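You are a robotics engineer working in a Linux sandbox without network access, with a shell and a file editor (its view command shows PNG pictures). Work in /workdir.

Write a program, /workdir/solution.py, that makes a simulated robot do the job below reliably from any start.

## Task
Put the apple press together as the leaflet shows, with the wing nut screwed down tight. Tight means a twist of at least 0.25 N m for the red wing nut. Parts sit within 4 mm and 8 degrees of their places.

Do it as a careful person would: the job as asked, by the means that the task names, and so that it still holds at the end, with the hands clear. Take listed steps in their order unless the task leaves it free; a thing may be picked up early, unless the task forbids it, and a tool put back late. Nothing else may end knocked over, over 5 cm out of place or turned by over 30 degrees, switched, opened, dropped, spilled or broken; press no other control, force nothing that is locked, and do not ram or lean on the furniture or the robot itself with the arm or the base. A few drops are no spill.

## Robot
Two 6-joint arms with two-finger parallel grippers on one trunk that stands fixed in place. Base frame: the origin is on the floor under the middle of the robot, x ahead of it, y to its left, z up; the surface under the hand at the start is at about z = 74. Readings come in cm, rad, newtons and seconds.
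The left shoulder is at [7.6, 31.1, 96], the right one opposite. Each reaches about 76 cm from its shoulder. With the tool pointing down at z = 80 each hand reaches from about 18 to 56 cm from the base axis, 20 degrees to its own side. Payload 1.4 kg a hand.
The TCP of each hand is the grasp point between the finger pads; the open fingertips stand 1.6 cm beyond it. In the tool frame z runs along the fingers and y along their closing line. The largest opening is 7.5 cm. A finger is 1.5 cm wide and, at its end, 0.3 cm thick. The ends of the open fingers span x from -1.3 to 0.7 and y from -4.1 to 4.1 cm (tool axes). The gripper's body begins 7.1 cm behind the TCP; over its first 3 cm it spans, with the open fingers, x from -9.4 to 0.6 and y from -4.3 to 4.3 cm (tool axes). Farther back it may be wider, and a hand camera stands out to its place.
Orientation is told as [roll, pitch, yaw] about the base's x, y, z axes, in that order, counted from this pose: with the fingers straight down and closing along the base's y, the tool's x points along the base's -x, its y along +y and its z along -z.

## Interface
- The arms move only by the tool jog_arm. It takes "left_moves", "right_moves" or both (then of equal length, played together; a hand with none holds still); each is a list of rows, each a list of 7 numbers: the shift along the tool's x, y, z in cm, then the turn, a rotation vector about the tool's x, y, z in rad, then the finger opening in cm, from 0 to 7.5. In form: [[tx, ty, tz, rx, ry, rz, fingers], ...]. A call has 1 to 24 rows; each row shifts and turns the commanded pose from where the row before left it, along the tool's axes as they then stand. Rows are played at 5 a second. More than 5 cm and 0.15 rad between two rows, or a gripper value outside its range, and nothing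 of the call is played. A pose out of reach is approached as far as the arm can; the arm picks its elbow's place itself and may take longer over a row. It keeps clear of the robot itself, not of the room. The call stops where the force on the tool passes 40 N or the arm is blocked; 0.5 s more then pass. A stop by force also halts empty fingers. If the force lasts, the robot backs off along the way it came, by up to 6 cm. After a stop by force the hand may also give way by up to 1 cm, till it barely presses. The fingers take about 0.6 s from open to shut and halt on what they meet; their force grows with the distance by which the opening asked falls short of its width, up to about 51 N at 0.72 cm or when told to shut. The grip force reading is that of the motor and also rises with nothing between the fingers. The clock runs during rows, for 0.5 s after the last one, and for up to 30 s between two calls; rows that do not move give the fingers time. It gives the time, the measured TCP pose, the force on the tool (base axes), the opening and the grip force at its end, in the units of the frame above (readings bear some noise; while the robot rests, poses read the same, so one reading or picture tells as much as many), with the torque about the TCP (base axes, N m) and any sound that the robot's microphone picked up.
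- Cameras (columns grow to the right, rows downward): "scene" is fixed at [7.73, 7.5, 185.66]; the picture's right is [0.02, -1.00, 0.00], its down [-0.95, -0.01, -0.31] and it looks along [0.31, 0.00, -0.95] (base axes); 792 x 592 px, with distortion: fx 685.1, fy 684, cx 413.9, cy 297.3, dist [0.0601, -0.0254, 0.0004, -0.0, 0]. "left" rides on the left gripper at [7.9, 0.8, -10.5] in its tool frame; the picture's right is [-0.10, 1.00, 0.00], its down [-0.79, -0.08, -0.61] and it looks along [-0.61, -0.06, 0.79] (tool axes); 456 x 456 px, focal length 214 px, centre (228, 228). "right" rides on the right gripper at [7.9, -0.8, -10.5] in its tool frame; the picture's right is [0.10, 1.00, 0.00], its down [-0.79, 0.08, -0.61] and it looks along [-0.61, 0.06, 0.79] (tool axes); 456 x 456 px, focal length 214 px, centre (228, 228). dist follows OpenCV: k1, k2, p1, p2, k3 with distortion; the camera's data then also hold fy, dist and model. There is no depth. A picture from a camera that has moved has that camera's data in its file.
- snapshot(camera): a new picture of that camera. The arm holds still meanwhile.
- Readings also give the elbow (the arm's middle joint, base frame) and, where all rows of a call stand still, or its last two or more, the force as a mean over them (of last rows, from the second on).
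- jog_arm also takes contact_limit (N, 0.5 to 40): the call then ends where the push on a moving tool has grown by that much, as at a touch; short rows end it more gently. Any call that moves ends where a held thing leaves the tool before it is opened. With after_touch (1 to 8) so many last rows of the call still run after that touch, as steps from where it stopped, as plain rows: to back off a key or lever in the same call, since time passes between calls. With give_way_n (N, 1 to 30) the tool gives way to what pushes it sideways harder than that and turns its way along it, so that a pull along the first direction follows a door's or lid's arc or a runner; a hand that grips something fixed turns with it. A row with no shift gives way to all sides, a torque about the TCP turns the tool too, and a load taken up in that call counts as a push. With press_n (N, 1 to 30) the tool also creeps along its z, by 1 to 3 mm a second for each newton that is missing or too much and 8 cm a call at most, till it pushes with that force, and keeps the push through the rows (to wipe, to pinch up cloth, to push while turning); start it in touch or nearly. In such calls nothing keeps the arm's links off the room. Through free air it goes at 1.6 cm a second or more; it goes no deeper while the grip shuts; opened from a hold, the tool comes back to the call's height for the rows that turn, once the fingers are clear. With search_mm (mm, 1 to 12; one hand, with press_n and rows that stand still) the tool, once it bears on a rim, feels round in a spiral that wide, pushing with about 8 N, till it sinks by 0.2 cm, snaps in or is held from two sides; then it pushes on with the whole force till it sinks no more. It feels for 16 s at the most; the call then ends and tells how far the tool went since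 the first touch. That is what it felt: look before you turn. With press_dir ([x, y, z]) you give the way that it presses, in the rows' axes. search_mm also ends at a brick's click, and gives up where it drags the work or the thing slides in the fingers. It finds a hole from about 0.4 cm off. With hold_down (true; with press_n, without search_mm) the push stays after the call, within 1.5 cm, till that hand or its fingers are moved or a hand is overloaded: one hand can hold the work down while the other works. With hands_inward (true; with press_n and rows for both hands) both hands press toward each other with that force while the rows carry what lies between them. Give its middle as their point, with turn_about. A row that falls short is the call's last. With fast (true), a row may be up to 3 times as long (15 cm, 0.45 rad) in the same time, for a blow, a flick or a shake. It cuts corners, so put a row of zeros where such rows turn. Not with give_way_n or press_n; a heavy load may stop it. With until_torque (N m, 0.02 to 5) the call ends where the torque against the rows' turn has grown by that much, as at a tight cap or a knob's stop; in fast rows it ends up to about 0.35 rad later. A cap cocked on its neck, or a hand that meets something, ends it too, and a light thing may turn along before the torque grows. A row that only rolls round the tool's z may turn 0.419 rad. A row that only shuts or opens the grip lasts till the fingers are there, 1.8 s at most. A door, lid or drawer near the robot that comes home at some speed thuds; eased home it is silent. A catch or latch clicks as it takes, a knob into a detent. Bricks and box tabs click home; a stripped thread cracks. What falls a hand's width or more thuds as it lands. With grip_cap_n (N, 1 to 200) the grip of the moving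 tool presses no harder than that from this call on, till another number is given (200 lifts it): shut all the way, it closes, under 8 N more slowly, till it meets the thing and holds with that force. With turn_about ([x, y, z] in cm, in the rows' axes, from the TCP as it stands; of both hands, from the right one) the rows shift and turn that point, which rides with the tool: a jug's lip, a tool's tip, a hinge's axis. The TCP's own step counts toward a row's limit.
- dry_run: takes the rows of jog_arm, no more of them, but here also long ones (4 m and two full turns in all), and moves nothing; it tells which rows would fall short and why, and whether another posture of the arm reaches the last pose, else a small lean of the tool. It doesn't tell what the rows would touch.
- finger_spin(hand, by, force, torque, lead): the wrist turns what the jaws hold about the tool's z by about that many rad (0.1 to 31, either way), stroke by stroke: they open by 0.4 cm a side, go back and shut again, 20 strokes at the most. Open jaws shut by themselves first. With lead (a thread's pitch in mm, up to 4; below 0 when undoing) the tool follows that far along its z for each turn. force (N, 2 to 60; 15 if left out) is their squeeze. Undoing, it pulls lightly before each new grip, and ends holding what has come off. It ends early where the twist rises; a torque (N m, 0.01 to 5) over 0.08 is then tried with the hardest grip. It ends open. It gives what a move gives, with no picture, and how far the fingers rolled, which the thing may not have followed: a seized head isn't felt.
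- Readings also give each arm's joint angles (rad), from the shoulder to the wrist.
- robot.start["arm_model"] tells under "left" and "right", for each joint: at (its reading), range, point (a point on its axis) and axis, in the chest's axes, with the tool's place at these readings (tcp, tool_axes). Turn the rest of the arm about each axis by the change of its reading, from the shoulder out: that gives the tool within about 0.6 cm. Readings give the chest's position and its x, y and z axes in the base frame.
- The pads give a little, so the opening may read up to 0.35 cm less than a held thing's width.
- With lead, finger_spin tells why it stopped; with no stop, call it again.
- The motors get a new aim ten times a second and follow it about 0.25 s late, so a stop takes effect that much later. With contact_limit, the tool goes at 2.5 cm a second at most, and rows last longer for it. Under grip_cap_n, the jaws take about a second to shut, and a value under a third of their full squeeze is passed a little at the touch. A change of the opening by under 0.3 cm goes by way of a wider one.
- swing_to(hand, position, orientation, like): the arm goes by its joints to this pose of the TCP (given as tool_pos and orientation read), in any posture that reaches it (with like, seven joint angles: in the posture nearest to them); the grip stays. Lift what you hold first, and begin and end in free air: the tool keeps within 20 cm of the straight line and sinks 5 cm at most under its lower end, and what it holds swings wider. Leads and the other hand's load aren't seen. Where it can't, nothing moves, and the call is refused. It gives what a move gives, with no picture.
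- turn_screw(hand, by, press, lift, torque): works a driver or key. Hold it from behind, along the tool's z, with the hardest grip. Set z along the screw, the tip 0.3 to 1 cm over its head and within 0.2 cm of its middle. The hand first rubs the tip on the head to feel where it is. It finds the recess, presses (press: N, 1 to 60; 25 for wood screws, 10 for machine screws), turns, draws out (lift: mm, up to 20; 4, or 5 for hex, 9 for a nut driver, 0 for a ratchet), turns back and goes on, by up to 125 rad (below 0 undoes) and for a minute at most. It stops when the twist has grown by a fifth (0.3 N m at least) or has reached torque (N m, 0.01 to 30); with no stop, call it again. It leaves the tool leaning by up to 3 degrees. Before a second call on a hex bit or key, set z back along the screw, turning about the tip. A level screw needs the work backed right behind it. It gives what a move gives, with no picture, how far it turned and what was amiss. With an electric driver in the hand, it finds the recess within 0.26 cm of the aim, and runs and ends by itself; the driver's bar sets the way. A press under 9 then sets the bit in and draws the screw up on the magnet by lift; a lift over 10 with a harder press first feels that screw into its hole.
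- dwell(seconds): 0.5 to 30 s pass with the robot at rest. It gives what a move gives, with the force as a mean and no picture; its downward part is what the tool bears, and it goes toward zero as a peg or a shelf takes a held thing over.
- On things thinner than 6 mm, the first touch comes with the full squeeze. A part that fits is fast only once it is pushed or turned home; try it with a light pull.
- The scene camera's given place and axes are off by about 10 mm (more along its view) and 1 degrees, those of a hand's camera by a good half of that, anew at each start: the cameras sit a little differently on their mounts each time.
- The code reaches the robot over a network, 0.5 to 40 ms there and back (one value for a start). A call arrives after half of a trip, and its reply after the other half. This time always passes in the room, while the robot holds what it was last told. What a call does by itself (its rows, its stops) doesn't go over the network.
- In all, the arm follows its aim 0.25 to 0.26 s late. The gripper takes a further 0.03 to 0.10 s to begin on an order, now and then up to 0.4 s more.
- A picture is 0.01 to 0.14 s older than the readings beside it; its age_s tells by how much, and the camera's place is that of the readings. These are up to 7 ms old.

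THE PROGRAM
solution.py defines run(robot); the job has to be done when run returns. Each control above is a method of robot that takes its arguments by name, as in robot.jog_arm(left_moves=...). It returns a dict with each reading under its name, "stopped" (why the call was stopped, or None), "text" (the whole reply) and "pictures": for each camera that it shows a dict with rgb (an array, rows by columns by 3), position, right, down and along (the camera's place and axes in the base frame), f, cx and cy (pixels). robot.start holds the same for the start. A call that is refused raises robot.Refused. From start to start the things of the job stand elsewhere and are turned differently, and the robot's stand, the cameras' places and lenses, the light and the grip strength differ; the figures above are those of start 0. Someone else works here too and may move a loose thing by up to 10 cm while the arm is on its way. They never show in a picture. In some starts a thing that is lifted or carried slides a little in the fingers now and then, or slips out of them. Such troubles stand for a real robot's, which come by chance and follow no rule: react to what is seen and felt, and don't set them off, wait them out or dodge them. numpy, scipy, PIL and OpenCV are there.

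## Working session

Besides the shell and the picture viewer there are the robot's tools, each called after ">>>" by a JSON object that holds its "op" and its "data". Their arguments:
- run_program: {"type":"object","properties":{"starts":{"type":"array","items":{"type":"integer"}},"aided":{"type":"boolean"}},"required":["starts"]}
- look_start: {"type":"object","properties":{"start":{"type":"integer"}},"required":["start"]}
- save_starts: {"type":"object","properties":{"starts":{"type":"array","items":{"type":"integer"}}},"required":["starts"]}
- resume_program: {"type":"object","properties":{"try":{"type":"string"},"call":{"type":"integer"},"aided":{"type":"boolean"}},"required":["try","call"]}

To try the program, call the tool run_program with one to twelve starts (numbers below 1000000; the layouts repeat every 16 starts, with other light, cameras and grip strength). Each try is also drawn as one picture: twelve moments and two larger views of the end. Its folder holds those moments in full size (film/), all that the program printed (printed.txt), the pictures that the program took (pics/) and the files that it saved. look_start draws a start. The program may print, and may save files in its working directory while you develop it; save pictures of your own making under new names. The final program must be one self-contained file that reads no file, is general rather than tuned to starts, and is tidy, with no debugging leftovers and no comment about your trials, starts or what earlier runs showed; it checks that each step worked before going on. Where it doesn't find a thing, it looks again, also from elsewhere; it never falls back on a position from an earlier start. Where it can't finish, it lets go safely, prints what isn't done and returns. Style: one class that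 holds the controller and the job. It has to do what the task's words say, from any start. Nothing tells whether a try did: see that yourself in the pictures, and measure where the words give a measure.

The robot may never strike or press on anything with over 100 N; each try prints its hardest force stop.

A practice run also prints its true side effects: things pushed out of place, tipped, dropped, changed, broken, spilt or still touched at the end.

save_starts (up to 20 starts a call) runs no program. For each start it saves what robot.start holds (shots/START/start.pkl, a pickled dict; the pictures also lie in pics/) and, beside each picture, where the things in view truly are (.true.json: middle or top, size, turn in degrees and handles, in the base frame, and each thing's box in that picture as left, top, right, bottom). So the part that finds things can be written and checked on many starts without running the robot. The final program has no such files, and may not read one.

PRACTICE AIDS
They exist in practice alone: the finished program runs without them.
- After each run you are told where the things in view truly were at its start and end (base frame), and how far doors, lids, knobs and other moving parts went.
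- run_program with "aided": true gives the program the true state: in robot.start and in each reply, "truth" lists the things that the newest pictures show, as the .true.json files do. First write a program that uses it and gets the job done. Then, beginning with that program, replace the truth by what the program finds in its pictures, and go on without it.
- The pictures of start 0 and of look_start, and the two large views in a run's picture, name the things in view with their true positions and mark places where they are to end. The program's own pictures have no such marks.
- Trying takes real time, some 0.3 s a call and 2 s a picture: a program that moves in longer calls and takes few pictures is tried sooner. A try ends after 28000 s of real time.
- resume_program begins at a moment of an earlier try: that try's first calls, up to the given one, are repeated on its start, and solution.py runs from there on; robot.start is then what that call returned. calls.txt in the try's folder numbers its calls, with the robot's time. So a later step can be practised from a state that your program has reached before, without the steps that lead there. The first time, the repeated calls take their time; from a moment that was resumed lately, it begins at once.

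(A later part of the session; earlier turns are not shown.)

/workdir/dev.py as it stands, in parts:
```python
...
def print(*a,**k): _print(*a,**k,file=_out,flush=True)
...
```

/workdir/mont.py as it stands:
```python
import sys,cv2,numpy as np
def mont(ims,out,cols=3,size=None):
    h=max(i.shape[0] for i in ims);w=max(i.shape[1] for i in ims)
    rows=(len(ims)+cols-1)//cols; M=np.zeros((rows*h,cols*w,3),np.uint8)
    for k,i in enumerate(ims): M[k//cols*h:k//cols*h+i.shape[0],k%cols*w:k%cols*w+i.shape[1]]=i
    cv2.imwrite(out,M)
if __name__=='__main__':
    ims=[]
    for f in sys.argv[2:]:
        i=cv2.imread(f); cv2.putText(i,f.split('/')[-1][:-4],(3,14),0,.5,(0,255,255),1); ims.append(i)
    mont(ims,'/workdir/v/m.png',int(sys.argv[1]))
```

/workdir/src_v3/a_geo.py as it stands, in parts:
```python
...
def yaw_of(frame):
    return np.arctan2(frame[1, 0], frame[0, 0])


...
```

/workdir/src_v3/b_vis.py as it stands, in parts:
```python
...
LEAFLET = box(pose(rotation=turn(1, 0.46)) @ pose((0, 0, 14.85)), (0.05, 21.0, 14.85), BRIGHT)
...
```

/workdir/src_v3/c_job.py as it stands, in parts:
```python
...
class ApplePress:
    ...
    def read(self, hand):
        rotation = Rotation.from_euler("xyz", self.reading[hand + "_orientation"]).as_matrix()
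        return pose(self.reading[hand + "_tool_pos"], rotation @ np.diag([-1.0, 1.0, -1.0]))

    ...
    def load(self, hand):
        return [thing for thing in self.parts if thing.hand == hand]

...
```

```bash
cd /workdir && cat dev.py x9.py ev.sh ed.py crop.py ld.py; ls runs
```

```text
# ================================================================ development only
import pickle,time,os
np.set_printoptions(suppress=True,precision=2,linewidth=220)
def overlay(view,items,z=3,crop=None,name=None):
    "items: (frame,shape,screens)"
    im=cv2.resize(np.clip(255*(view.rgb/255)**.8,0,255).astype(np.uint8)[...,::-1],None,fx=z,fy=z,interpolation=cv2.INTER_CUBIC)
    A=[]
    for frame,shape,screens in items:
        px,n,t,_=traced(view,frame,shape,screens)
        if not len(px): continue
        o,s=edge_offsets(view,px,n,t,1.25); A.append(px)
        for p,oo,ss in zip(px,o,s):
            cv2.circle(im,tuple(((p+.5)*z*8-4).astype(int).tolist()),7,(0,255,0) if abs(oo)<.6 and ss>3 else (255,0,255),-1,cv2.LINE_AA,3)
    if crop and A:
        A=np.vstack(A);c=((A.min(0)+A.max(0))/2*z).astype(int); c=np.clip(c,crop//2,np.array(im.shape[1::-1])-crop//2); im=im[c[1]-crop//2:c[1]+crop//2,c[0]-crop//2:c[0]+crop//2].copy()
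    if name: cv2.putText(im,name,(3,16),0,.5,(0,255,255),1)
    return im
_fit=fit
MM=np.array([10,10,10,57.3,57.3,57.3])
_out=open('dbg.txt','a');_print=print
def print(*a,**k): _print(*a,**k,file=_out,flush=True)
LOG=[];PEND={}
def fit(view,frame,shape,doubt,screens=()):
    t=time.time();r=_fit(view,frame,shape,doubt,screens)
    import sys; who=sys._getframe(1); th=who.f_locals.get('thing'); tag=who.f_code.co_name+(':'+th.kind if th else '')
    print('   fit',getattr(view,'n',''),view.name,tag,'share %.2f/%d'%(r.share,r.count),nudge_between(frame,r.frame)*[1,1,1,57.3,57.3,57.3],'sd',(np.sqrt(np.diag(r.doubt))*[10,10,10,57.3,57.3,57.3]).round(1))
    LOG.append(dict(n=view.n,tag=tag,cam=view.frame.copy(),prior=frame,frame=r.frame,doubt=doubt,screens=[vars(s) for s in screens]))
    if r.share>.3:
        PEND.setdefault('items',[]).append((SimpleNamespace(**vars(view)),r.frame,shape,screens))
    return r
def flush():
    it=PEND.pop('items',None)
    if it:
        v=it[-1][0];os.makedirs('ov',exist_ok=True)
        cv2.imwrite('ov/%03d_%s.jpg'%(v.n,v.name),overlay(v,[(v.frame@inverse(a.frame)@f,s,put(v.frame@inverse(a.frame),c)) for a,f,s,c in it],z=2))
class Spy:
    def __init__(s,r,n=0): s.r=r;s.start=r.start;s.Refused=r.Refused;s.n=n;s.truth=None
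    def __getattr__(s,k):
        def f(**a):
            r=getattr(s.r,k)(**a);s.n+=1
            ex=[l for l in r['text'].split('\n') if l and not l.startswith(('time','left_','right_','chest','left joints','right joints'))]
            if (ex and k!='snapshot') or r['stopped']: print('   call',s.n,k,r['stopped'],ex)
            if r.get('truth'): s.truth=r['truth']
            return r
        return f
class Dev(ApplePress):
    def picture(self,name):
        flush();v=super().picture(name);v.n=self.robot.n;os.makedirs('raw',exist_ok=True);cv2.imwrite('raw/%03d_%s.png'%(v.n,name),v.rgb[...,::-1].astype(np.uint8))
        LOG.append(dict(n=v.n,tag='picture',name=name,given=v.given,errors=self.errors.copy(),mount=self.mount,width={h:self.width(h) for h in HANDS},truth=self.robot.truth));return v
    def travel(self,hand,frame):
        t=time.time();r=super().travel(hand,frame)
        print('  travel',self.robot.n,hand,frame[:3,3],r,'%.1fs'%(time.time()-t),'t=%.0f'%self.reading['time'],'off',nudge_between(frame,self.where(hand))*[1,1,1,57.3,57.3,57.3]);return r
    def tru(self,name,near=None):
        L=[t for t in self.robot.truth or [] if name in t['name']]
        if near is not None and L: L=[min(L,key=lambda t:np.linalg.norm(np.array(t['centre'])-near))]
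        return [(t['centre'],t['yaw'],t['tilt']) for t in L]
    def pick(self,way):
        print('PICK',self.robot.n,way.thing.kind,way.hand,'w',way.hold.width,'tilt',round(np.arccos(-way.hold.frame[2,2])/DEG),'place',getattr(way,'place','move'),'early %.1f'%getattr(way,'early',0),'cost %.1f'%way.cost,way.thing.frame[:3,3])
        r=super().pick(way);print('  picked',r,self.width(way.hand));return r
    def insert(self,way):
        r=super().insert(way);print('  inserted',self.robot.n,r is not None);return r
    def sight(self,way,pressing=False):
        g=way.thing.gripped;r=super().sight(way,pressing)
        if r is not None: print('   sight',self.robot.n,'press' if pressing else 'free',nudge_between(r,self.pose_of(way.thing))*MM,'slid' if g is not way.thing.gripped and way.thing.kind!='hoop' else '',self.tru(way.thing.kind,self.pose_of(way.thing)[:3,3]))
        return r
    def lower(self,thing,goal,height,stride,gain,give=.85):
        self.trail=[];self.tg=(thing,goal);r=super().lower(thing,goal,height,stride,gain,give);self.tg=None
        if thing.hand: print('   lower',round(height*10,1),r,self.trail if gain is GUIDED else '',nudge_between(goal,self.pose_of(thing))*MM,self.reading[thing.hand+'_force'])
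        return r
    tg=None
    def glide(self,hand,nudge,pace=1.0,**o):
        r=super().glide(hand,nudge,pace,**o)
        if self.tg and self.tg[0].hand: self.trail.append(round(10*(self.pose_of(self.tg[0])[2,3]-self.tg[1][2,3])))
        return r
    def swivel(self,hand,angle,pace,**o):
        r=super().swivel(hand,angle,pace,**o)
        if self.width(hand)<7 and self.nut.frame is not None: print('   swivel',self.robot.n,round(angle*57.3),r,self.width(hand),self.reading[hand+'_ft_torque'][2],self.nut.frame[:3,3],round(yaw_of(self.nut.frame)*57.3))
        return r
    def fingers(self,hand,opening):
        super().fingers(hand,opening)
        if not opening and self.nut.place and abs(self.width(hand)-2.45)>.1 and abs(self.width(hand)-5.93)>.1: print('   shut',self.robot.n,self.width(hand),self.reading[hand+'_grip_force'])
    def see_nut(self,hand,doubt):
        r=super().see_nut(hand,doubt);print('   nut',r,self.nut.frame[:3,3],round(yaw_of(self.nut.frame)*57.3),self.tru('nut'));return r
    def judge(self,thing):
        f=thing.frame;r=super().judge(thing);print('  judge',r,thing.kind,f[:3,3],'base',self.base.frame[:2,3],'lean %.1f'%(lean_of(f)*57.3),self.tru(thing.kind,f[:3,3]));return r
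    def set_down(self,thing,then=None):
        print('NOTE setdown@%d'%self.robot.n);r=super().set_down(thing,then);print('NOTE',r);return r
    def hunt(self,thing):
        print('NOTE HUNT %s@%d'%(thing.kind,self.robot.n));self.keep('hunt%d'%self.robot.n);super().hunt(thing)
        print('NOTE found@%d'%self.robot.n,thing.frame[:3,3],'lean %.0f'%(lean_of(thing.frame)*57.3),self.tru(thing.kind,thing.frame[:3,3]))
    def identify(self,thing,spot):
        print('NOTE id',spot.round());return super().identify(thing,spot)
    def advance(self):
        f=self.open_places()
        if not f or f[0]>9 or len(f)==10: self.keep(str(f[0]) if f else 'screw')
        t=time.time();r=super().advance();print('  step',r,'%.0f s'%(time.time()-t));return r
    def keep(self,tag):
        flush();d={k:v for k,v in vars(self).items() if k not in('robot','reading')}
        pickle.dump((self.robot.n,d),open('state_%s.pkl'%tag,'wb'));pickle.dump(LOG,open('log.pkl','wb'));print('KEPT',tag,'call',self.robot.n)
    def report(self):
        for h in HANDS:
            e=self.errors[ERRORS[h]];print(h,'q',e[:6]*57.3,'sag',e[6:9]*1e4,'sh',e[9:12],'he',e[12:15],e[15:]*57.3)
        print('base',self.base.frame[:3,3],yaw_of(self.base.frame)*57.3)
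def resumed(robot,path):
    n,d=pickle.load(open('/workdir/runs/'+path,'rb'));j=Dev.__new__(Dev);vars(j).update(d);j.robot=Spy(robot,n);j.reading=robot.start;return j
def finish(j,job):
    t=time.time()
    try: job();print('DONE')
    except RuntimeError as e: print('FAILED',e);_print('FAILED',e)
    except Exception:
        import traceback;print('FAILED',traceback.format_exc().replace('\n',' | '));raise
    finally: j.keep('end');j.report();print('real %.0f s sim %.0f s'%(time.time()-t,j.reading['time']))
    j.stand_clear()
def go_on(j):
    for _ in range(30):
        j.recover();j.advance()
        if j.tight: return
def run(robot):
    j=Dev(Spy(robot));finish(j,j.build)
#!/bin/bash
# compact event log of a run
python3 - "$@" <<'P'
import sys,glob,re
for f in sorted(sum([glob.glob('/workdir/runs/%s*/dbg.txt'%a) for a in sys.argv[1:]],[])):
    print('==',f.split('/')[-2]);cur=''
    for l in open(f):
        l=l.rstrip();w=l.split()
        if not w: continue
        if w[0]=='PICK':
            if cur: print(cur)
            cur='%s %s %s w%s t%s p%s:'%(w[1],w[2],w[3][0],w[5],w[7],w[9])
        elif w[0]=='fit':
            sh=w[5].split('/')[0];tag=w[3].replace('fit_thing:','').replace('see_load','L').replace('see_base','B').split(':')[0]
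            if cur and float(sh)<.5 and 'HUNT' not in cur.split('found')[-1]: cur+=' %s@%s=%s'%(tag,w[1],w[5])
        elif w[0]=='lower' and w[2]=='False': cur+=' x'
        elif w[0]=='picked' and w[1]=='False': cur+=' NOPICK'
        elif w[0]=='inserted': cur+=' in' if w[2]=='True' else ' NOT-IN'
        elif w[0]=='travel' and ' False ' in l: cur+=' NOTRAVEL@'+w[1]
        elif w[0]=='call': cur+=' [%s %s]'%(w[1],re.sub(r'.*\[','',l)[1:75])
        elif w[0]=='shut': cur+=' shut'+w[2]
        elif w[0] in('RECOVER','FAILED','DONE','real','NOTE'): cur+=' '+l.strip()
    print(cur)
P
B,C,D,A='src/b_vis.py','src/c_job.py','src/d_job.py','src/a_geo.py'
def sub(f,a,b,n=1):
    s=open(f).read();assert s.count(a)>=1,(f,a);assert n==0 or s.count(a)==n,(f,a,s.count(a));open(f,'w').write(s.replace(a,b))
def swap(f,start,end,new):
    s=open(f).read();a=s.index(start);b=s.index(end,a+1) if end else len(s);open(f,'w').write(s[:a]+new+s[b:])
import sys,cv2,glob,numpy as np
from mont import mont
# crop.py run cols zoom x0,y0,x1,y1 items(n | on)   pictures are turned upright
run,cols,z,c=sys.argv[1],int(sys.argv[2]),float(sys.argv[3]),[int(a) for a in sys.argv[4].split(',')]
ims=[]
for it in sys.argv[5:]:
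    ov=it[0]=='o';n=int(it.lstrip('o'));f=glob.glob(f'runs/{run}*/{"ov" if ov else "raw"}/{n:03d}_*')
    if not f: print('none',it);continue
    im=cv2.imread(f[0]);k=2 if ov else 1
    if not ov: im=(255*(im/255)**.8).astype(np.uint8)
    if 'scene' not in f[0]: im=im[::-1,::-1]
    im=cv2.resize(im[c[1]*k:c[3]*k,c[0]*k:c[2]*k],None,fx=z/k,fy=z/k,interpolation=cv2.INTER_CUBIC);cv2.putText(im,it,(3,14),0,.5,(0,255,255),1);ims.append(im)
mont(ims,'v/m.png',cols)
for f in('src/a_geo.py','src/b_vis.py','dbg.py'): exec(open('/workdir/'+f).read())
import pickle,glob,json
from mont import mont
np.set_printoptions(suppress=True,precision=2,linewidth=200)
def views(run):
    d=glob.glob(f'/workdir/runs/{run}*')[0];L=pickle.load(open(d+'/log.pkl','rb'));P=[l for l in L if l['tag']=='picture'];V={}
    J={n:json.load(open(sorted(glob.glob(d+f'/pics/*_{n}.json'))[0])) for n in('scene','left','right') if glob.glob(d+f'/pics/*_{n}.json')}
    for l in P:
        j=dict(J[l['name']]);j['rgb']=cv2.imread(d+'/raw/%03d_%s.png'%(l['n'],l['name']))[...,::-1];v=view_of(j);v.given=v.frame=l['given'];v.name=l['name'];v.n=l['n'];v.log=l
        v.fits=[a for a in L if a['n']==l['n'] and a['tag']!='picture'];V[v.n]=v
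        for a in v.fits: a['screens']=[SimpleNamespace(**s) for s in a['screens']]
        if v.fits: v.frame=v.fits[0]['cam']
    return V
002_start8
003_start10
004_start10
005_start10
006_start10
007_start0
007_start1
008_start0
009_start0
010_start0
011_start0
012_start0
013_start0
014_start0
015_start0
016_start0
017_start0
018_start12
018_start3
018_start4
018_start6
019_start4
020_start10
020_start12
020_start3
020_start4
021_start15
022_start1
022_start14
022_start15
022_start2
022_start6
022_start8
```

```bash
cd /workdir && sed -i "s/if l and not l.startswith(('time'/if l and 'stops so far' not in l and not l.startswith(('time'/" dev.py && grep -n -A45 "^PICK 50[0-9]" runs/022_start14/dbg.txt | cut -c1-260 | head -70
```

```text
425:PICK 506 spacer right w 5.2 tilt 50 place 13 early 0.0 cost 2.5 [ 74.23 -32.48  74.  ]
426-  travel 508 right [ 73.69 -32.48  80.35] True 3.9s t=816 off [-0.8   1.88  1.07  4.19  1.9   4.02]
427-   fit 509 right fit_thing:spacer share 0.82/120 [-0.38 -1.22 -0.94 -0.28  0.36 -0.14] sd [0.4 0.1 0.2 0.2 0.2 2.3]
428-   call 510 jog_arm stopped in row 4 (right hand): the force on the tool passed its limit at 48 N (the readings are from after the stop); the commanded pose is now the measured one ['stops so far: 1, the hardest at 48 N', 'stopped in row 4 (right hand): th
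429-   fit 511 right fit_thing:spacer share 0.82/120 [ 0.09  0.45  0.41 -0.16 -0.11  0.11] sd [0.4 0.1 0.2 0.2 0.2 2.3]
430-   call 512 jog_arm None ['stops so far: 1, the hardest at 48 N']
431-   call 513 jog_arm stopped in row 2 (right hand): the force on the tool passed its limit at 50 N (the readings are from after the stop); the commanded pose is now the measured one ['stops so far: 2, the hardest at 50 N', 'stopped in row 2 (right hand): th
432-   call 514 jog_arm None ['stops so far: 2, the hardest at 50 N']
433-   call 515 jog_arm None ['stops so far: 2, the hardest at 50 N']
434-  picked False 6.47
435-  step False 13 s
436-KEPT 13 call 515
437-PICK 515 spacer right w 5.2 tilt 50 place 13 early 0.0 cost 5.4 [ 73.94 -33.25  73.47]
438-   call 516 jog_arm None ['stops so far: 2, the hardest at 50 N']
439-   call 517 swing_to None ['stops so far: 2, the hardest at 50 N']
440-   call 518 jog_arm None ['stops so far: 2, the hardest at 50 N']
441-  travel 518 right [ 73.42 -33.18  79.82] True 2.6s t=828 off [-0.06  0.03  0.19  0.06 -0.03  0.37]
442-   fit 519 right fit_thing:spacer share 0.87/120 [-0.04  0.14  0.04 -0.17  0.09  0.04] sd [0.4 0.1 0.2 0.2 0.3 2.3]
443-   call 520 jog_arm None ['stops so far: 2, the hardest at 50 N']
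444-   call 521 jog_arm None ['stops so far: 2, the hardest at 50 N']
445-   call 522 jog_arm None ['stops so far: 2, the hardest at 50 N']
446-   call 523 jog_arm None ['stops so far: 2, the hardest at 50 N']
447-   call 524 jog_arm None ['stops so far: 2, the hardest at 50 N']
448-  picked True 5.02
449-   call 525 jog_arm None ['stops so far: 2, the hardest at 50 N']
450-  travel 525 right [48.35 -4.25 95.71] True 6.9s t=841 off [ 0.08  0.08 -0.23 -0.11  0.26  0.21]
451-   fit 526 right see_base share 0.80/52 [-0.   -0.02  0.05  0.01 -0.04 -0.  ] sd [0.9 0.1 0.3 0.1 0.2 0.2]
452-   fit 526 right see_load:spacer share 0.39/50 [-0.01 -0.    0.27  0.03  0.55 -0.  ] sd [0.9 0.3 0.2 0.4 0.5 0.6]
453-   fit 526 right see_load:spacer share 0.83/47 [ 0.57  0.08  0.35 -0.19  0.17  0.1 ] sd [1.2 0.2 0.4 0.4 0.9 1.1]
454-   sight 526 free [ 6.42  1.77 73.2  -0.31  0.47  0.32] slid [([49.8, -3.2, 95.0], -169.0, 0)]
455-   call 527 jog_arm None ['stops so far: 2, the hardest at 50 N']
456-   call 528 jog_arm None ['stops so far: 2, the hardest at 50 N']
457-   call 529 jog_arm None ['stops so far: 2, the hardest at 50 N']
458-   call 530 jog_arm None ['stops so far: 2, the hardest at 50 N']
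459-   call 531 jog_arm None ['stops so far: 2, the hardest at 50 N']
460-   lower 61.5 True  [-0.22  0.22 61.12  0.04 -0.01  0.02] [0.6, -0.3, 1.0]
461-   call 532 jog_arm None ['stops so far: 2, the hardest at 50 N']
462-   call 533 jog_arm None ['stops so far: 2, the hardest at 50 N']
463-   call 534 jog_arm None ['stops so far: 2, the hardest at 50 N']
464-   call 535 jog_arm None ['stops so far: 2, the hardest at 50 N']
465-   lower 52.0 True [59, 57, 56, 54] [ 1.57 -0.47 53.81  0.01 -0.66 -0.43] [1.8, 0.6, 0.7]
466-   call 536 jog_arm None ['stops so far: 2, the hardest at 50 N']
467-   call 537 jog_arm None ['stops so far: 2, the hardest at 50 N']
468-   call 538 jog_arm None ['stops so far: 2, the hardest at 50 N']
469-   call 539 jog_arm None ['stops so far: 2, the hardest at 50 N']
470-   lower 42.5 True [51, 48, 45, 44] [ 1.82 -1.19 44.11  0.12 -0.66 -0.35] [0.6, -0.1, 1.0]
```

```bash
cd /workdir && awk '/^PICK 35[0-9]/{p=1} p{print; n++} n>75{exit}' runs/022_start1/dbg.txt | grep -v "fit " | cut -c1-220
```

```text
PICK 356 stave left w 1.2 tilt 30 place 3 early 0.0 cost 11.0 [52.13 26.79 80.04]
  travel 358 left [52.15 26.8  87.94] True 2.1s t=555 off [-0.18 -0.07 -0.08  0.06  0.82 -0.49]
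  picked True 1.11
  travel 366 left [53.38  4.94 90.17] True 12.0s t=571 off [-0.3   0.03  0.26 -0.14  0.68  0.17]
   sight 367 free [-5.08 -0.79 31.13  0.13  0.23  0.09]  [([53.6, 4.3, 85.8], -162.0, 1)]
   lower 18.0 True  [ 1.1   0.12 18.93 -0.1  -0.17  0.07] [4.3, -1.7, 2.8]
   lower 8.5 False [19, 18, 17] [ 0.02 -1.09 17.3  -0.39 -0.21 -0.12] [-6.6, 2.9, 3.9]
   sight 377 free [ 2.63  0.36 27.9  -0.25 -0.31 -0.02]  [([54.3, 4.4, 85.4], -162.0, 2)]
   lower 18.0 True  [ 0.61 -0.67 19.32 -0.11 -0.37 -0.2 ] [-0.1, 0.4, 1.4]
   lower 8.5 False [18, 18, 17] [ 0.68 -1.42 17.3  -0.18 -0.32  0.38] [2.9, 1.1, 11.3]
   sight 388 free [ 1.77 -0.79 25.29 -0.11 -0.18  0.45]  [([54.2, 4.3, 85.2], -161.0, 1)]
   lower 18.0 True  [-0.31  0.15 19.44  0.04 -0.3  -0.24] [-6.7, 2.8, -1.5]
   lower 8.5 False [19, 18, 18] [ 1.17 -0.98 17.57 -0.26 -0.69 -0.22] [3.9, -0.4, 9.7]
   sight 398 free [ 0.98  0.37 28.83 -0.09 -0.52  0.05]  [([54.1, 4.4, 85.5], -162.0, 2)]
   lower 18.0 True  [-0.45  0.25 19.77 -0.07 -0.02  0.04] [5.6, -1.8, 4.1]
   lower 8.5 False [19, 19, 18] [-0.49 -0.95 17.83 -0.34 -0.1  -0.07] [2.9, 0.3, 9.9]
   sight 409 free [ 0.68 -2.55 26.56 -0.53 -0.33 -0.42]  [([54.2, 4.2, 85.3], -162.0, 2)]
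   lower 18.0 True  [ 1.49 -0.77 19.62 -0.1  -0.35 -0.05] [-0.9, 0.2, 0.2]
   lower 8.5 False [18, 18, 18] [ 1.01 -1.88 17.75 -0.75 -0.4  -0.01] [3.0, -0.4, 11.0]
   sight 419 free [ 1.71  0.22 27.06 -0.76 -0.49 -0.1 ]  [([54.3, 4.4, 85.4], -162.0, 2)]
   lower 18.0 True  [ 0.62 -0.1  19.17  0.22  0.04  0.19] [-2.0, 1.5, 1.6]
   lower 8.5 False [19, 18, 18] [-0.17 -0.41 17.53 -0.08 -0.16  0.14] [1.8, 0.4, 12.2]
   sight 430 free [ 1.27 -2.03 26.42 -0.23  0.86  0.41]  [([54.3, 4.2, 85.3], -161.0, 1)]
   lower 18.0 True  [ 1.16 -0.66 20.36 -0.17 -0.31 -0.12] [0.5, 0.1, 0.1]
   lower 8.5 False [19, 19, 18] [ 1.03 -0.91 17.94 -0.25 -0.43 -0.12] [-6.9, 3.3, 5.1]
   sight 440 free [-0.12 -1.87 26.72 -0.06 -0.29 -0.03]  [([54.2, 4.2, 85.3], -162.0, 2)]
   lower 18.0 True  [-0.19  0.1  19.33 -0.2   0.18  0.18] [4.8, -1.6, 6.9]
   lower 8.5 False [19, 18, 17] [-1.15 -1.11 17.38 -0.52 -0.16 -0.  ] [-3.0, 1.3, 9.4]
   sight 450 free [ 3.03 -0.01 25.12 -0.15 -0.38  0.09]  [([54.5, 4.4, 85.1], -162.0, 2)]
   lower 18.0 True  [-0.53 -0.35 18.04  0.14  0.05  0.15] [-3.2, 1.7, -1.8]
   lower 8.5 True [16, 14, 11, 9] [-0.19  0.28  9.03  0.02  0.02  0.15] [2.9, -1.2, 0.4]
   lower -3.0 True [5, 4, 3, 3] [-0.54  0.31  3.13  0.02  0.02  0.15] [3.2, 0.5, 8.4]
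   sight 464 press [-2.11  2.5   4.25  0.08 -0.04  0.07]  [([54.0, 4.7, 83.0], -162.0, 1)]
  inserted 464 True
  judge True stave [53.33  4.86 83.  ] base [58.87  6.66] lean 0.6 [([54.1, 4.7, 83.0], -162.0, 0)]
  step True 150 s
PICK 467 stave left w 1.2 tilt 30 place 1 early 0.0 cost 5.8 [52.8  22.71 79.99]
  travel 469 left [52.76 22.68 87.89] True 3.3s t=676 off [-0.12 -0.11  0.18 -0.19  0.48 -0.47]
  picked True 1.11
  travel 476 left [55.41 11.32 89.98] True 3.6s t=687 off [-0.18  0.01 -0.21 -0.09  1.13 -0.42]
```

```bash
cd /workdir && python3 crop.py 022_start14 3 1.0 0,0,456,456 509 511 519 && ls runs/022_start14/ runs/022_start14/film && sed -n 395,425p runs/022_start14/dbg.txt | cut -c1-200
```

```text
runs/022_start14/:
calls.txt
dbg.txt
film
film.png
log.pkl
ov
pics
printed.txt
raw
solution.py
state_0.pkl
state_10.pkl
state_11.pkl
state_12.pkl
state_13.pkl
state_14.pkl
state_15.pkl
state_end.pkl
state_screw.pkl

runs/022_start14/film:
00_0s.png
01_42s.png
02_92s.png
03_129s.png
04_200s.png
05_285s.png
06_437s.png
07_601s.png
08_743s.png
09_870s.png
10_1072s.png
11_1233s.png
KEPT 12 call 470
PICK 470 spacer right w 5.2 tilt 25 place 12 early 2.7 cost 1.5 [ 61.92 -39.05  74.  ]
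  travel 472 right [ 61.62 -39.    80.53] True 4.5s t=765 off [ 0.18 -0.11  0.12 -0.13 -0.39 -0.15]
   fit 473 right fit_thing:spacer share 0.85/120 [-0.7  -0.76 -0.15 -0.12 -0.01 -0.23] sd [0.4 0.1 0.4 0.2 0.2 2.3]
   fit 475 right fit_thing:spacer share 0.88/119 [ 0.05  0.01  0.12 -0.16 -0.05  0.  ] sd [0.4 0.1 0.3 0.2 0.2 2.3]
  picked True 5.08
  travel 481 right [48.58 -4.25 96.09] True 7.3s t=780 off [ 0.   -0.08  0.1   0.13  0.05  0.28]
   fit 482 right see_base share 0.87/117 [-0.02  0.02 -0.03 -0.05  0.09 -0.05] sd [0.1 0.1 0.2 0.1 0.2 0.2]
   fit 482 right see_load:spacer share 0.71/96 [-0.01  0.1  -0.15 -0.16 -0.    0.02] sd [0.4 0.1 0.3 0.3 0.3 0.6]
   fit 482 right see_load:spacer share 0.82/94 [ 0.08  0.11 -0.26 -0.32  0.77  0.08] sd [0.5 0.1 0.3 0.3 0.3 1.1]
   fit 482 right see_load:spacer share 0.81/94 [ 0.09  0.11 -0.27 -0.35  0.8   0.17] sd [0.5 0.1 0.3 0.3 0.3 1.7]
   sight 482 free [ -0.03   0.08 107.27   0.01  -0.05   0.35]  [([49.6, -3.5, 94.7], 96.0, 0)]
   lower 96.5 True  [ 0.49 -0.76 95.   -0.27 -0.18 -0.22] [2.8, 2.0, -0.1]
   lower 87.0 True [95, 92, 89, 88] [ 0.59 -0.69 87.97 -0.12 -0.07 -0.26] [-1.1, -1.4, -1.6]
   lower 77.5 True [86, 81, 78] [-0.18  0.16 77.67  0.    0.17  0.  ] [3.6, 4.0, 0.7]
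   fit 496 right see_base share 0.91/127 [ 0.04 -0.04  0.09  0.05  0.35 -0.06] sd [0.1 0.1 0.2 0.1 0.2 0.2]
   fit 496 right see_load:spacer share 0.64/96 [-0.06  0.1  -0.12 -0.1   0.14  0.03] sd [0.5 0.2 0.3 0.3 0.3 0.6]
   fit 496 right see_load:spacer share 0.75/94 [ 0.03  0.1  -0.23 -0.29  0.77  0.07] sd [0.5 0.2 0.3 0.3 0.3 1.1]
   fit 496 right see_load:spacer share 0.75/94 [ 0.04  0.1  -0.23 -0.31  0.76  0.16] sd [0.5 0.2 0.3 0.3 0.3 1.7]
   sight 496 press [-1.41  0.81 76.78 -0.02  0.05  0.02]  [([49.6, -3.4, 91.6], 96.0, 1)]
  inserted 496 True
   lower 27.2 True [69, 63, 54, 46, 38, 31, 30] [-1.33  0.   30.09 -0.03 -0.07 -0.09] [-1.3, -0.2, 1.0]
   fit 506 right see_base share 0.82/123 [ 0.05 -0.09 -0.04 -0.09  0.01  0.02] sd [0.1 0.1 0.2 0.1 0.2 0.2]
   fit 506 right fit_thing:spacer share 0.86/68 [0.02 0.03 0.04 0.08 0.26 0.02] sd [1.  0.2 1.3 0.4 0.6 1.2]
   fit 506 right fit_thing:spacer share 0.87/68 [-0.06  0.03 -0.88  0.12  0.23  0.02] sd [1.  0.2 1.3 0.4 0.6 1.2]
   fit 506 right fit_thing:spacer share 0.85/75 [-0.19  0.02 -1.75  0.11  0.23  0.01] sd [0.9 0.2 1.2 0.4 0.6 1.2]
   fit 506 right fit_thing:spacer share 0.54/94 [ 0.28  0.06  0.03 -0.11  0.    0.04] sd [0.8 0.2 1.1 0.5 0.6 1.2]
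  judge True spacer [48.82 -4.22 82.34] base [48.8  -4.26] lean 0.3 [([49.5, -3.5, 84.0], 96.0, 0)]
  step True 66 s
KEPT 13 call 506
PICK 506 spacer right w 5.2 tilt 50 place 13 early 0.0 cost 2.5 [ 74.23 -32.48  74.  ]
```

View /workdir/v/m.png

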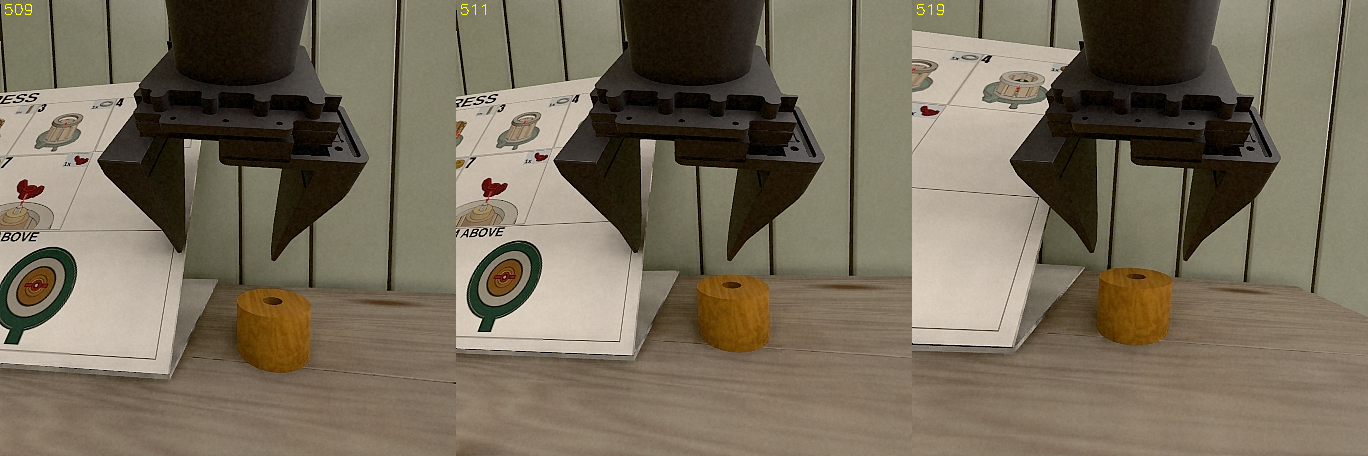

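```bash
cd /workdir && cat > t16.py <<'E'
exec(open('ld.py').read())
import sys
for r in sys.argv[1:]:
    d=glob.glob(f'/workdir/runs/{r}*')[0]
    n,S=pickle.load(open(d+'/state_10.pkl','rb'))
    L=pickle.load(open(d+'/log.pkl','rb'))
    T=[t for l in L if l['tag']=='picture' for t in (l['truth'] or []) if 'leaflet' in t['name'] or 'instr' in t['name']]
    f=S['leaflet'].frame
    print(r,'est',f[:3,3],round(yaw_of(f)*57.3,1),'mid',(f@LEAFLET.frame)[:3,3],'base',S['base'].frame[:2,3])
    if T: print('   ',{k:v for k,v in T[0].items() if k not in('box',)})
    for l in open(d+'/dbg.txt'):
        if 'leaflet' in l: print('   ',l.strip()[:170])
E
python3 t16.py 022_start14 022_start1/ 022_start2 022_start6 022_start8 022_start15 020_start12 2>&1 | cut -c1-330; python3 crop.py 022_start14 1 1.3 0,0,792,592 o$(grep "scene fit_thing:leaflet" runs/022_start14/dbg.txt | tail -1 | awk '{print $2}')
```

```text
022_start14 est [68.19  7.62 74.  ] -1.3 mid [74.78  7.47 87.31] base [48.8  -4.23]
    fit 4 scene fit_thing:leaflet share 0.16/237 [ 0.26  0.59  0.02 -0.09 -0.01  0.29] sd [1.4 1.3 1.7 0.2 0.2 0.1]
    fit 4 scene fit_thing:leaflet share 0.27/237 [ 0.79 -3.29 -0.09 -0.24 -0.04 -4.24] sd [1.3 1.5 1.5 0.2 0.2 0.1]
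    fit 4 scene fit_thing:leaflet share 0.32/108 [ -0.24  -1.31  -0.06   0.02   0.04 -20.43] sd [1.5 0.9 1.8 0.3 0.3 0.2]
    fit 8 left fit_thing:leaflet share 0.82/81 [ 0.08  0.4   0.01 -0.14  0.05  0.12] sd [1.8 0.9 1.1 0.2 0.3 0.3]
    fit 8 left fit_thing:leaflet share 0.20/71 [-0.51  0.15 -0.09  0.05  0.05 -5.39] sd [3.7 3.7 1.7 0.3 0.3 0.4]
    fit 8 left fit_thing:leaflet share 0.26/61 [ 0.26  1.05 -0.04  0.02  0.03  3.62] sd [2.7 2.3 1.5 0.3 0.3 0.3]
    fit 39 scene fit_thing:leaflet share 0.17/237 [ 0.43  0.48  0.02 -0.08  0.03 -0.31] sd [1.2 1.  1.3 0.2 0.2 0.1]
    fit 39 scene fit_thing:leaflet share 0.19/237 [-0.07 -0.22 -0.04 -0.1   0.05  0.45] sd [1.2 1.5 1.4 0.2 0.2 0.2]
    fit 39 scene fit_thing:leaflet share 0.28/112 [ -0.71  -0.1   -0.04   0.03  -0.01 -26.17] sd [1.4 1.2 1.5 0.3 0.3 0.3]
    fit 40 scene fit_thing:leaflet share 0.16/237 [-0.11 -0.04  0.01  0.03 -0.12  0.1 ] sd [1.1 1.  1.2 0.2 0.2 0.1]
    fit 40 scene fit_thing:leaflet share 0.20/237 [-0.05 -0.21 -0.02 -0.1   0.02  0.4 ] sd [1.2 1.4 1.2 0.2 0.2 0.1]
    fit 40 scene fit_thing:leaflet share 0.17/123 [ 0.3   0.1   0.   -0.01 -0.03  7.75] sd [1.3 1.2 1.3 0.3 0.3 0.5]
    fit 43 left fit_thing:leaflet share 0.51/135 [ 0.51  0.78  0.02 -0.04  0.01  1.21] sd [3.  1.9 1.1 0.2 0.3 0.7]
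    fit 43 left fit_thing:leaflet share 0.68/98 [-0.27  0.47  0.05  0.12 -0.09 -1.31] sd [1.8 1.6 0.8 0.2 0.2 0.4]
    fit 43 left fit_thing:leaflet share 0.34/86 [-0.16 -0.47  0.02  0.04 -0.03  0.14] sd [4.6 3.7 1.4 0.2 0.3 1.3]
Traceback (most recent call last):
  File "/workdir/t16.py", line 5, in <module>
    n,S=pickle.load(open(d+'/state_10.pkl','rb'))
                    ~~~~^^^^^^^^^^^^^^^^^^^^^^^^
NotADirectoryError: [Errno 20] Not a directory: '/workdir/runs/022_start1/dbg.txt/state_10.pkl'
```

View /workdir/v/m.png

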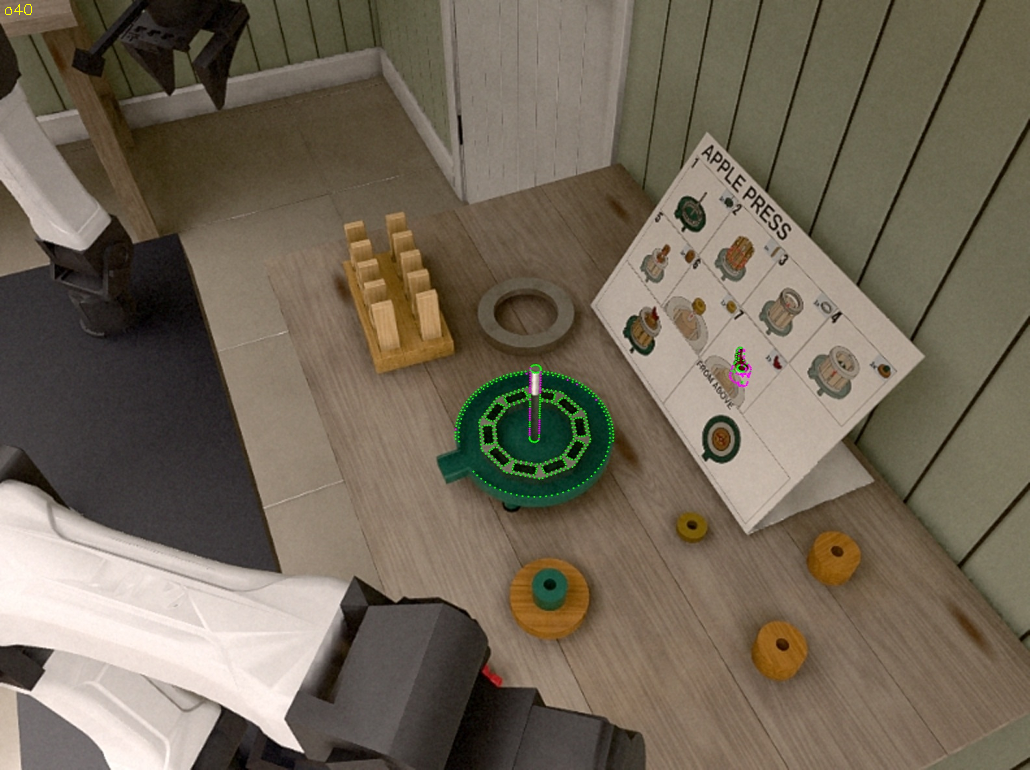

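```bash
cd /workdir && ./ev.sh 020 022 | grep -E "==| x" | cut -c1-150; grep -n -E "^   fit (4[0-9]|[0-9]) scene|call 13" runs/022_start6/dbg.txt | cut -c1-170 | head -50
```

```text
== 020_start10
89 stave l w1.2 t25 p2: x in
180 stave l w1.2 t30 p4: x L@216=0.00/0 L@216=0.00/0 L@216=0.00/0 in
== 020_start12
122 stave l w1.2 t25 p2: rack@125=0.48/374 x L@157=0.00/0 L@157=0.00/0 L@157=0.00/0 L@173=0.00/0 L@173=0.00/0 L@173=0.00/0 x x L@211=0.00/0 L@211=0.00
306 stave l w1.2 t10 p2: L@331=0.00/0 L@331=0.00/0 L@331=0.00/0 L@345=0.00/0 L@345=0.00/0 L@345=0.00/0 x L@371=0.00/0 L@371=0.00/0 L@371=0.00/0 L@387=
542 stave l w2.8 t35 p5: x in
638 stave l w1.2 t15 p3: x L@662=0.00/0 L@662=0.00/0 L@662=0.00/0 NOT-IN NOTE setdown@662 NOTE True
676 stave l w1.2 t30 p3: x L@698=0.00/0 L@698=0.00/0 L@698=0.00/0 NOT-IN NOTE setdown@698 NOTE True
711 stave l w1.2 t35 p3: x L@734=0.00/0 L@734=0.00/0 L@734=0.00/0 NOT-IN NOTE setdown@734 NOTE True
747 stave l w1.2 t10 p3: x L@768=0.00/0 L@768=0.00/0 L@768=0.00/0 NOT-IN NOTE setdown@768 NOTE True
856 stave l w1.2 t25 p3: x L@878=0.00/0 L@878=0.00/0 L@878=0.00/0 NOT-IN NOTE setdown@878 NOTE True
== 020_start3
89 stave l w1.2 t25 p3: x x x x x x L@169=0.00/0 x x x x NOT-IN NOTE setdown@215 NOTE True
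255 stave l w1.2 t30 p3: x x x x x L@339=0.00/0 L@339=0.00/0 L@339=0.00/0 x x x in
422 stave r w1.2 t30 p6: x in
676 plate r w4.0 t25 p11: in x plate@704=0.14/47 plate@704=0.18/63 plate@704=0.24/97 plate@704=0.24/101 plate@704=0.24/105
704 spacer r w5.2 t25 p12: x [736 heard: thud']] in spacer@745=0.38/101
== 020_start4
37 stave r w1.2 t65 p7: x x in
87 stave r w1.2 t60 p6: x x x in
180 stave l w1.2 t70 p8: x x in
284 stave l w1.2 t40 p0: x in
== 022_start1
51 stave r w1.2 t75 p7: x in
93 stave r w1.2 t75 p6: x x in
144 stave l w1.2 t65 p8: x x x x in
356 stave l w1.2 t30 p3: x x x x x x x x L@464=0.00/0 in
495 hoop l w2.4 t35 p10: x in
584 spacer r w5.2 t50 p12: x in spacer@628=0.29/68 spacer@628=0.24/66 spacer@628=0.33/79
== 022_start14
87 stave r w1.2 t65 p6: x in
156 stave l w1.2 t30 p9: x x in
291 stave l w1.2 t30 p4: x in
== 022_start15
72 stave r w1.2 t40 p6: x in
174 stave l w1.2 t30 p3: x in
243 stave l w1.2 t45 p8: x x x in
313 stave l w1.2 t30 p9: x x x in
560 collar l w3.6 t50 p14: x x L@611=0.49/43 in
== 022_start2
156 stave l w1.2 t40 p9: x in
192 stave l w1.2 t40 p4: x in
234 stave l w1.2 t40 p0: x in
304 stave r w1.2 t55 p2: x in
== 022_start6
103 stave l w1.2 t30 p5: x in
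== 022_start8
51 stave r w1.2 t75 p7: x in
173 stave l w1.2 t70 p8: x in
299 stave l w1.2 t40 p4: x x in
3:   fit 6 scene fit_thing:base share 0.90/525 [-0.11 -0.    0.08  0.79  0.44 -0.07] sd [0.3 0.2 0.9 0.1 0.1 0.1]
4:   fit 6 scene see_base share 0.90/525 [-0.02 -0.02  0.08  0.81  0.44 -0.  ] sd [0.3 0.2 0.9 0.1 0.1 0.1]
5:   fit 6 scene fit_thing:leaflet share 0.32/120 [ 0.53  1.76  0.01  0.01 -0.01  0.36] sd [1.1 0.4 1.5 0.2 0.3 0.3]
6:   fit 6 scene fit_thing:leaflet share 0.49/102 [-0.71  3.46  0.03 -0.18 -0.11  4.25] sd [1.3 0.8 1.8 0.2 0.3 0.3]
7:   fit 6 scene fit_thing:leaflet share 0.19/135 [-0.28  0.16 -0.01  0.02  0.05 -1.18] sd [1.3 0.6 1.9 0.2 0.3 0.3]
8:   fit 6 scene fit_thing:rack share 0.84/460 [-0.16  0.5   0.22  0.01  0.19 -2.12] sd [0.2 0.4 1.  0.1 0.1 0.1]
9:   fit 6 scene fit_thing:rack share 0.38/440 [-0.06 -0.17 -0.01  0.01  0.07 -1.36] sd [0.4 0.8 1.5 0.3 0.2 0.1]
10:   fit 6 scene fit_thing:rack share 0.32/547 [-0.38  0.57 -0.04 -0.07 -0.12 -1.04] sd [0.4 0.6 1.3 0.3 0.2 0.2]
11:   fit 6 scene fit_thing:hoop share 0.82/328 [-0.11 -0.07 -0.22 -0.19  0.31 -0.18] sd [0.5 0.5 1.1 0.2 0.2 5.7]
12:   fit 6 scene fit_thing:hoop share 0.30/121 [ 0.21  0.13 -0.02  0.02 -0.02  0.08] sd [1.1 0.8 2.5 0.3 0.3 5.8]
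13:   fit 6 scene fit_thing:hoop share 0.20/99 [-0.07  0.03 -0.01  0.01  0.   -0.02] sd [0.8 0.8 2.7 0.3 0.3 5.8]
14:   fit 6 scene fit_thing:plate share 0.90/246 [-0.13  0.19  0.12 -0.06  0.12 -0.  ] sd [0.5 0.2 1.7 0.2 0.2 5.8]
15:   fit 6 scene fit_thing:plate share 0.26/247 [-0.09  0.03  0.01 -0.07  0.02  0.01] sd [0.9 0.4 2.  0.3 0.3 5.8]
16:   fit 6 scene fit_thing:plate share 0.32/242 [ 1.24  0.26 -0.04 -0.01 -0.09  0.06] sd [0.5 0.2 1.8 0.3 0.3 5.8]
17:   fit 6 scene fit_thing:spacer share 0.89/122 [-0.14  0.07  0.04 -0.    0.05  0.  ] sd [0.8 0.2 1.8 0.3 0.3 5.8]
18:   fit 6 scene fit_thing:spacer share 0.89/120 [ 0.13  0.1   0.06 -0.06  0.04  0.02] sd [0.4 0.2 1.8 0.3 0.3 5.8]
19:   fit 6 scene fit_thing:spacer share 0.89/122 [-0.14  0.07  0.04 -0.    0.05  0.  ] sd [0.8 0.2 1.8 0.3 0.3 5.8]
20:   fit 6 scene fit_thing:collar share 0.92/83 [-0.21 -0.13 -0.02 -0.03  0.04 -0.  ] sd [0.7 0.4 1.5 0.3 0.3 5.8]
21:   fit 6 scene fit_thing:collar share 0.20/53 [ 0.05 -0.26 -0.01 -0.01 -0.   -0.05] sd [0.9 1.1 1.7 0.3 0.3 5.8]
22:   fit 6 scene fit_thing:collar share 0.18/44 [ 0.14  0.08  0.    0.01 -0.01 -0.03] sd [1.1 1.1 1.6 0.3 0.3 5.8]
23:   fit 6 scene fit_thing:nut share 0.82/102 [ 0.03 -0.02  0.01  0.01  0.01 -5.04] sd [0.6 0.2 1.7 0.3 0.3 0.5]
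24:   fit 6 scene fit_thing:nut share 0.29/117 [-0.26 -0.43 -0.01 -0.01  0.02 -3.76] sd [1.1 0.5 1.7 0.3 0.3 2.1]
32:   call 13 jog_arm None ['right hand out of reach, approached as far as the arm can: row 10 (row 10: the arm would meet the other arm; short by 0.4 cm and 0.07 rad)']
58:   fit 42 scene see_base share 0.90/525 [-0.   -0.   -0.    0.11 -0.01  0.02] sd [0.3 0.2 0.8 0.1 0.1 0.1]
59:   fit 42 scene fit_thing:leaflet share 0.31/121 [ 0.49 -0.27 -0.01 -0.06  0.01  6.66] sd [1.  0.4 1.3 0.2 0.3 0.3]
60:   fit 42 scene fit_thing:leaflet share 0.14/98 [ 0.13 -0.01 -0.01 -0.   -0.04 -0.16] sd [1.2 0.8 1.5 0.3 0.3 0.4]
61:   fit 42 scene fit_thing:leaflet share 0.17/125 [ 0.13  0.18  0.01  0.01  0.04 -0.71] sd [1.2 1.  1.5 0.2 0.3 0.3]
62:   fit 42 scene fit_thing:rack share 0.83/460 [-0.31  0.65  0.15 -0.03  0.12 -2.56] sd [0.2 0.4 0.9 0.1 0.1 0.1]
63:   fit 42 scene fit_thing:rack share 0.55/446 [-0.5  -2.42  0.01 -0.02  0.04 -2.65] sd [0.3 0.7 1.2 0.2 0.1 0.1]
64:   fit 42 scene fit_thing:rack share 0.33/551 [-0.54  1.08  0.   -0.11 -0.12 -2.28] sd [0.4 0.5 1.1 0.2 0.2 0.2]
65:   fit 42 scene fit_thing:hoop share 0.82/328 [ 0.07 -0.13 -0.18 -0.19  0.28 -0.18] sd [0.4 0.5 1.  0.2 0.2 5.7]
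66:   fit 42 scene fit_thing:hoop share 0.31/121 [ 0.27  0.03  0.    0.01 -0.01  0.07] sd [0.9 0.6 1.9 0.3 0.3 5.7]
67:   fit 42 scene fit_thing:hoop share 0.24/90 [-0.56 -0.38  0.01 -0.    0.   -0.21] sd [0.7 0.7 2.  0.3 0.3 5.7]
68:   fit 42 scene fit_thing:plate share 0.89/246 [-0.13 -0.03  0.09 -0.06  0.08 -0.05] sd [0.4 0.2 1.4 0.2 0.2 5.7]
69:   fit 42 scene fit_thing:plate share 0.26/248 [-0.07 -0.03  0.01 -0.07  0.02 -0.02] sd [0.7 0.3 1.5 0.3 0.3 5.7]
70:   fit 42 scene fit_thing:plate share 0.26/242 [ 0.29  0.59 -0.   -0.02  0.01  0.12] sd [0.4 0.3 1.4 0.3 0.3 5.7]
71:   fit 42 scene fit_thing:spacer share 0.89/121 [-0.06 -0.05  0.04 -0.04  0.03 -0.01] sd [0.3 0.2 1.4 0.3 0.3 5.7]
72:   fit 42 scene fit_thing:spacer share 0.90/122 [0.17 0.01 0.03 0.   0.03 0.03] sd [0.6 0.2 1.5 0.2 0.3 5.7]
73:   fit 42 scene fit_thing:spacer share 0.89/121 [-0.06 -0.05  0.04 -0.04  0.03 -0.01] sd [0.3 0.2 1.4 0.3 0.3 5.7]
74:   fit 42 scene fit_thing:spacer share 0.44/78 [-0.58  0.09 -0.02 -0.01  0.   -0.07] sd [0.7 0.4 1.5 0.3 0.3 5.7]
75:   fit 42 scene fit_thing:collar share 0.92/83 [-0.2   0.09 -0.01 -0.01  0.02  0.04] sd [0.6 0.4 1.2 0.3 0.3 5.7]
76:   fit 42 scene fit_thing:collar share 0.24/42 [-0.23 -0.12 -0.   -0.    0.    0.02] sd [0.9 1.1 1.4 0.3 0.3 5.7]
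77:   fit 42 scene fit_thing:collar share 0.30/44 [ 0.19  0.14  0.    0.   -0.   -0.01] sd [0.8 0.9 1.3 0.3 0.3 5.7]
78:   fit 42 scene fit_thing:nut share 0.84/102 [-0.15 -0.    0.    0.01  0.   -5.54] sd [0.5 0.2 1.3 0.3 0.3 0.5]
79:   fit 42 scene fit_thing:nut share 0.35/116 [-0.78 -1.44 -0.03 -0.01  0.01 -1.27] sd [0.9 0.4 1.4 0.3 0.3 1. ]
80:   fit 43 scene see_base share 0.90/525 [ 0.   -0.   -0.01  0.06 -0.01  0.02] sd [0.2 0.1 0.7 0.1 0.1 0.1]
81:   fit 43 scene fit_thing:leaflet share 0.32/120 [ 0.5  -0.27  0.01 -0.04  0.03  6.75] sd [0.9 0.4 1.2 0.2 0.2 0.3]
82:   fit 43 scene fit_thing:leaflet share 0.13/98 [ 0.12 -0.12 -0.    0.01 -0.03  0.7 ] sd [1.2 0.7 1.4 0.2 0.3 0.4]
83:   fit 43 scene fit_thing:leaflet share 0.17/125 [ 0.07  0.04  0.01  0.04  0.04 -0.68] sd [1.2 1.  1.3 0.2 0.2 0.3]
```

```bash
cd /workdir && python3 crop.py 022_start6 2 0.9 0,0,792,592 $(ls runs/022_start6/raw | grep scene | cut -c1-3 | sed 's/^0*//' | head -4)
```

```text
(no output)
```

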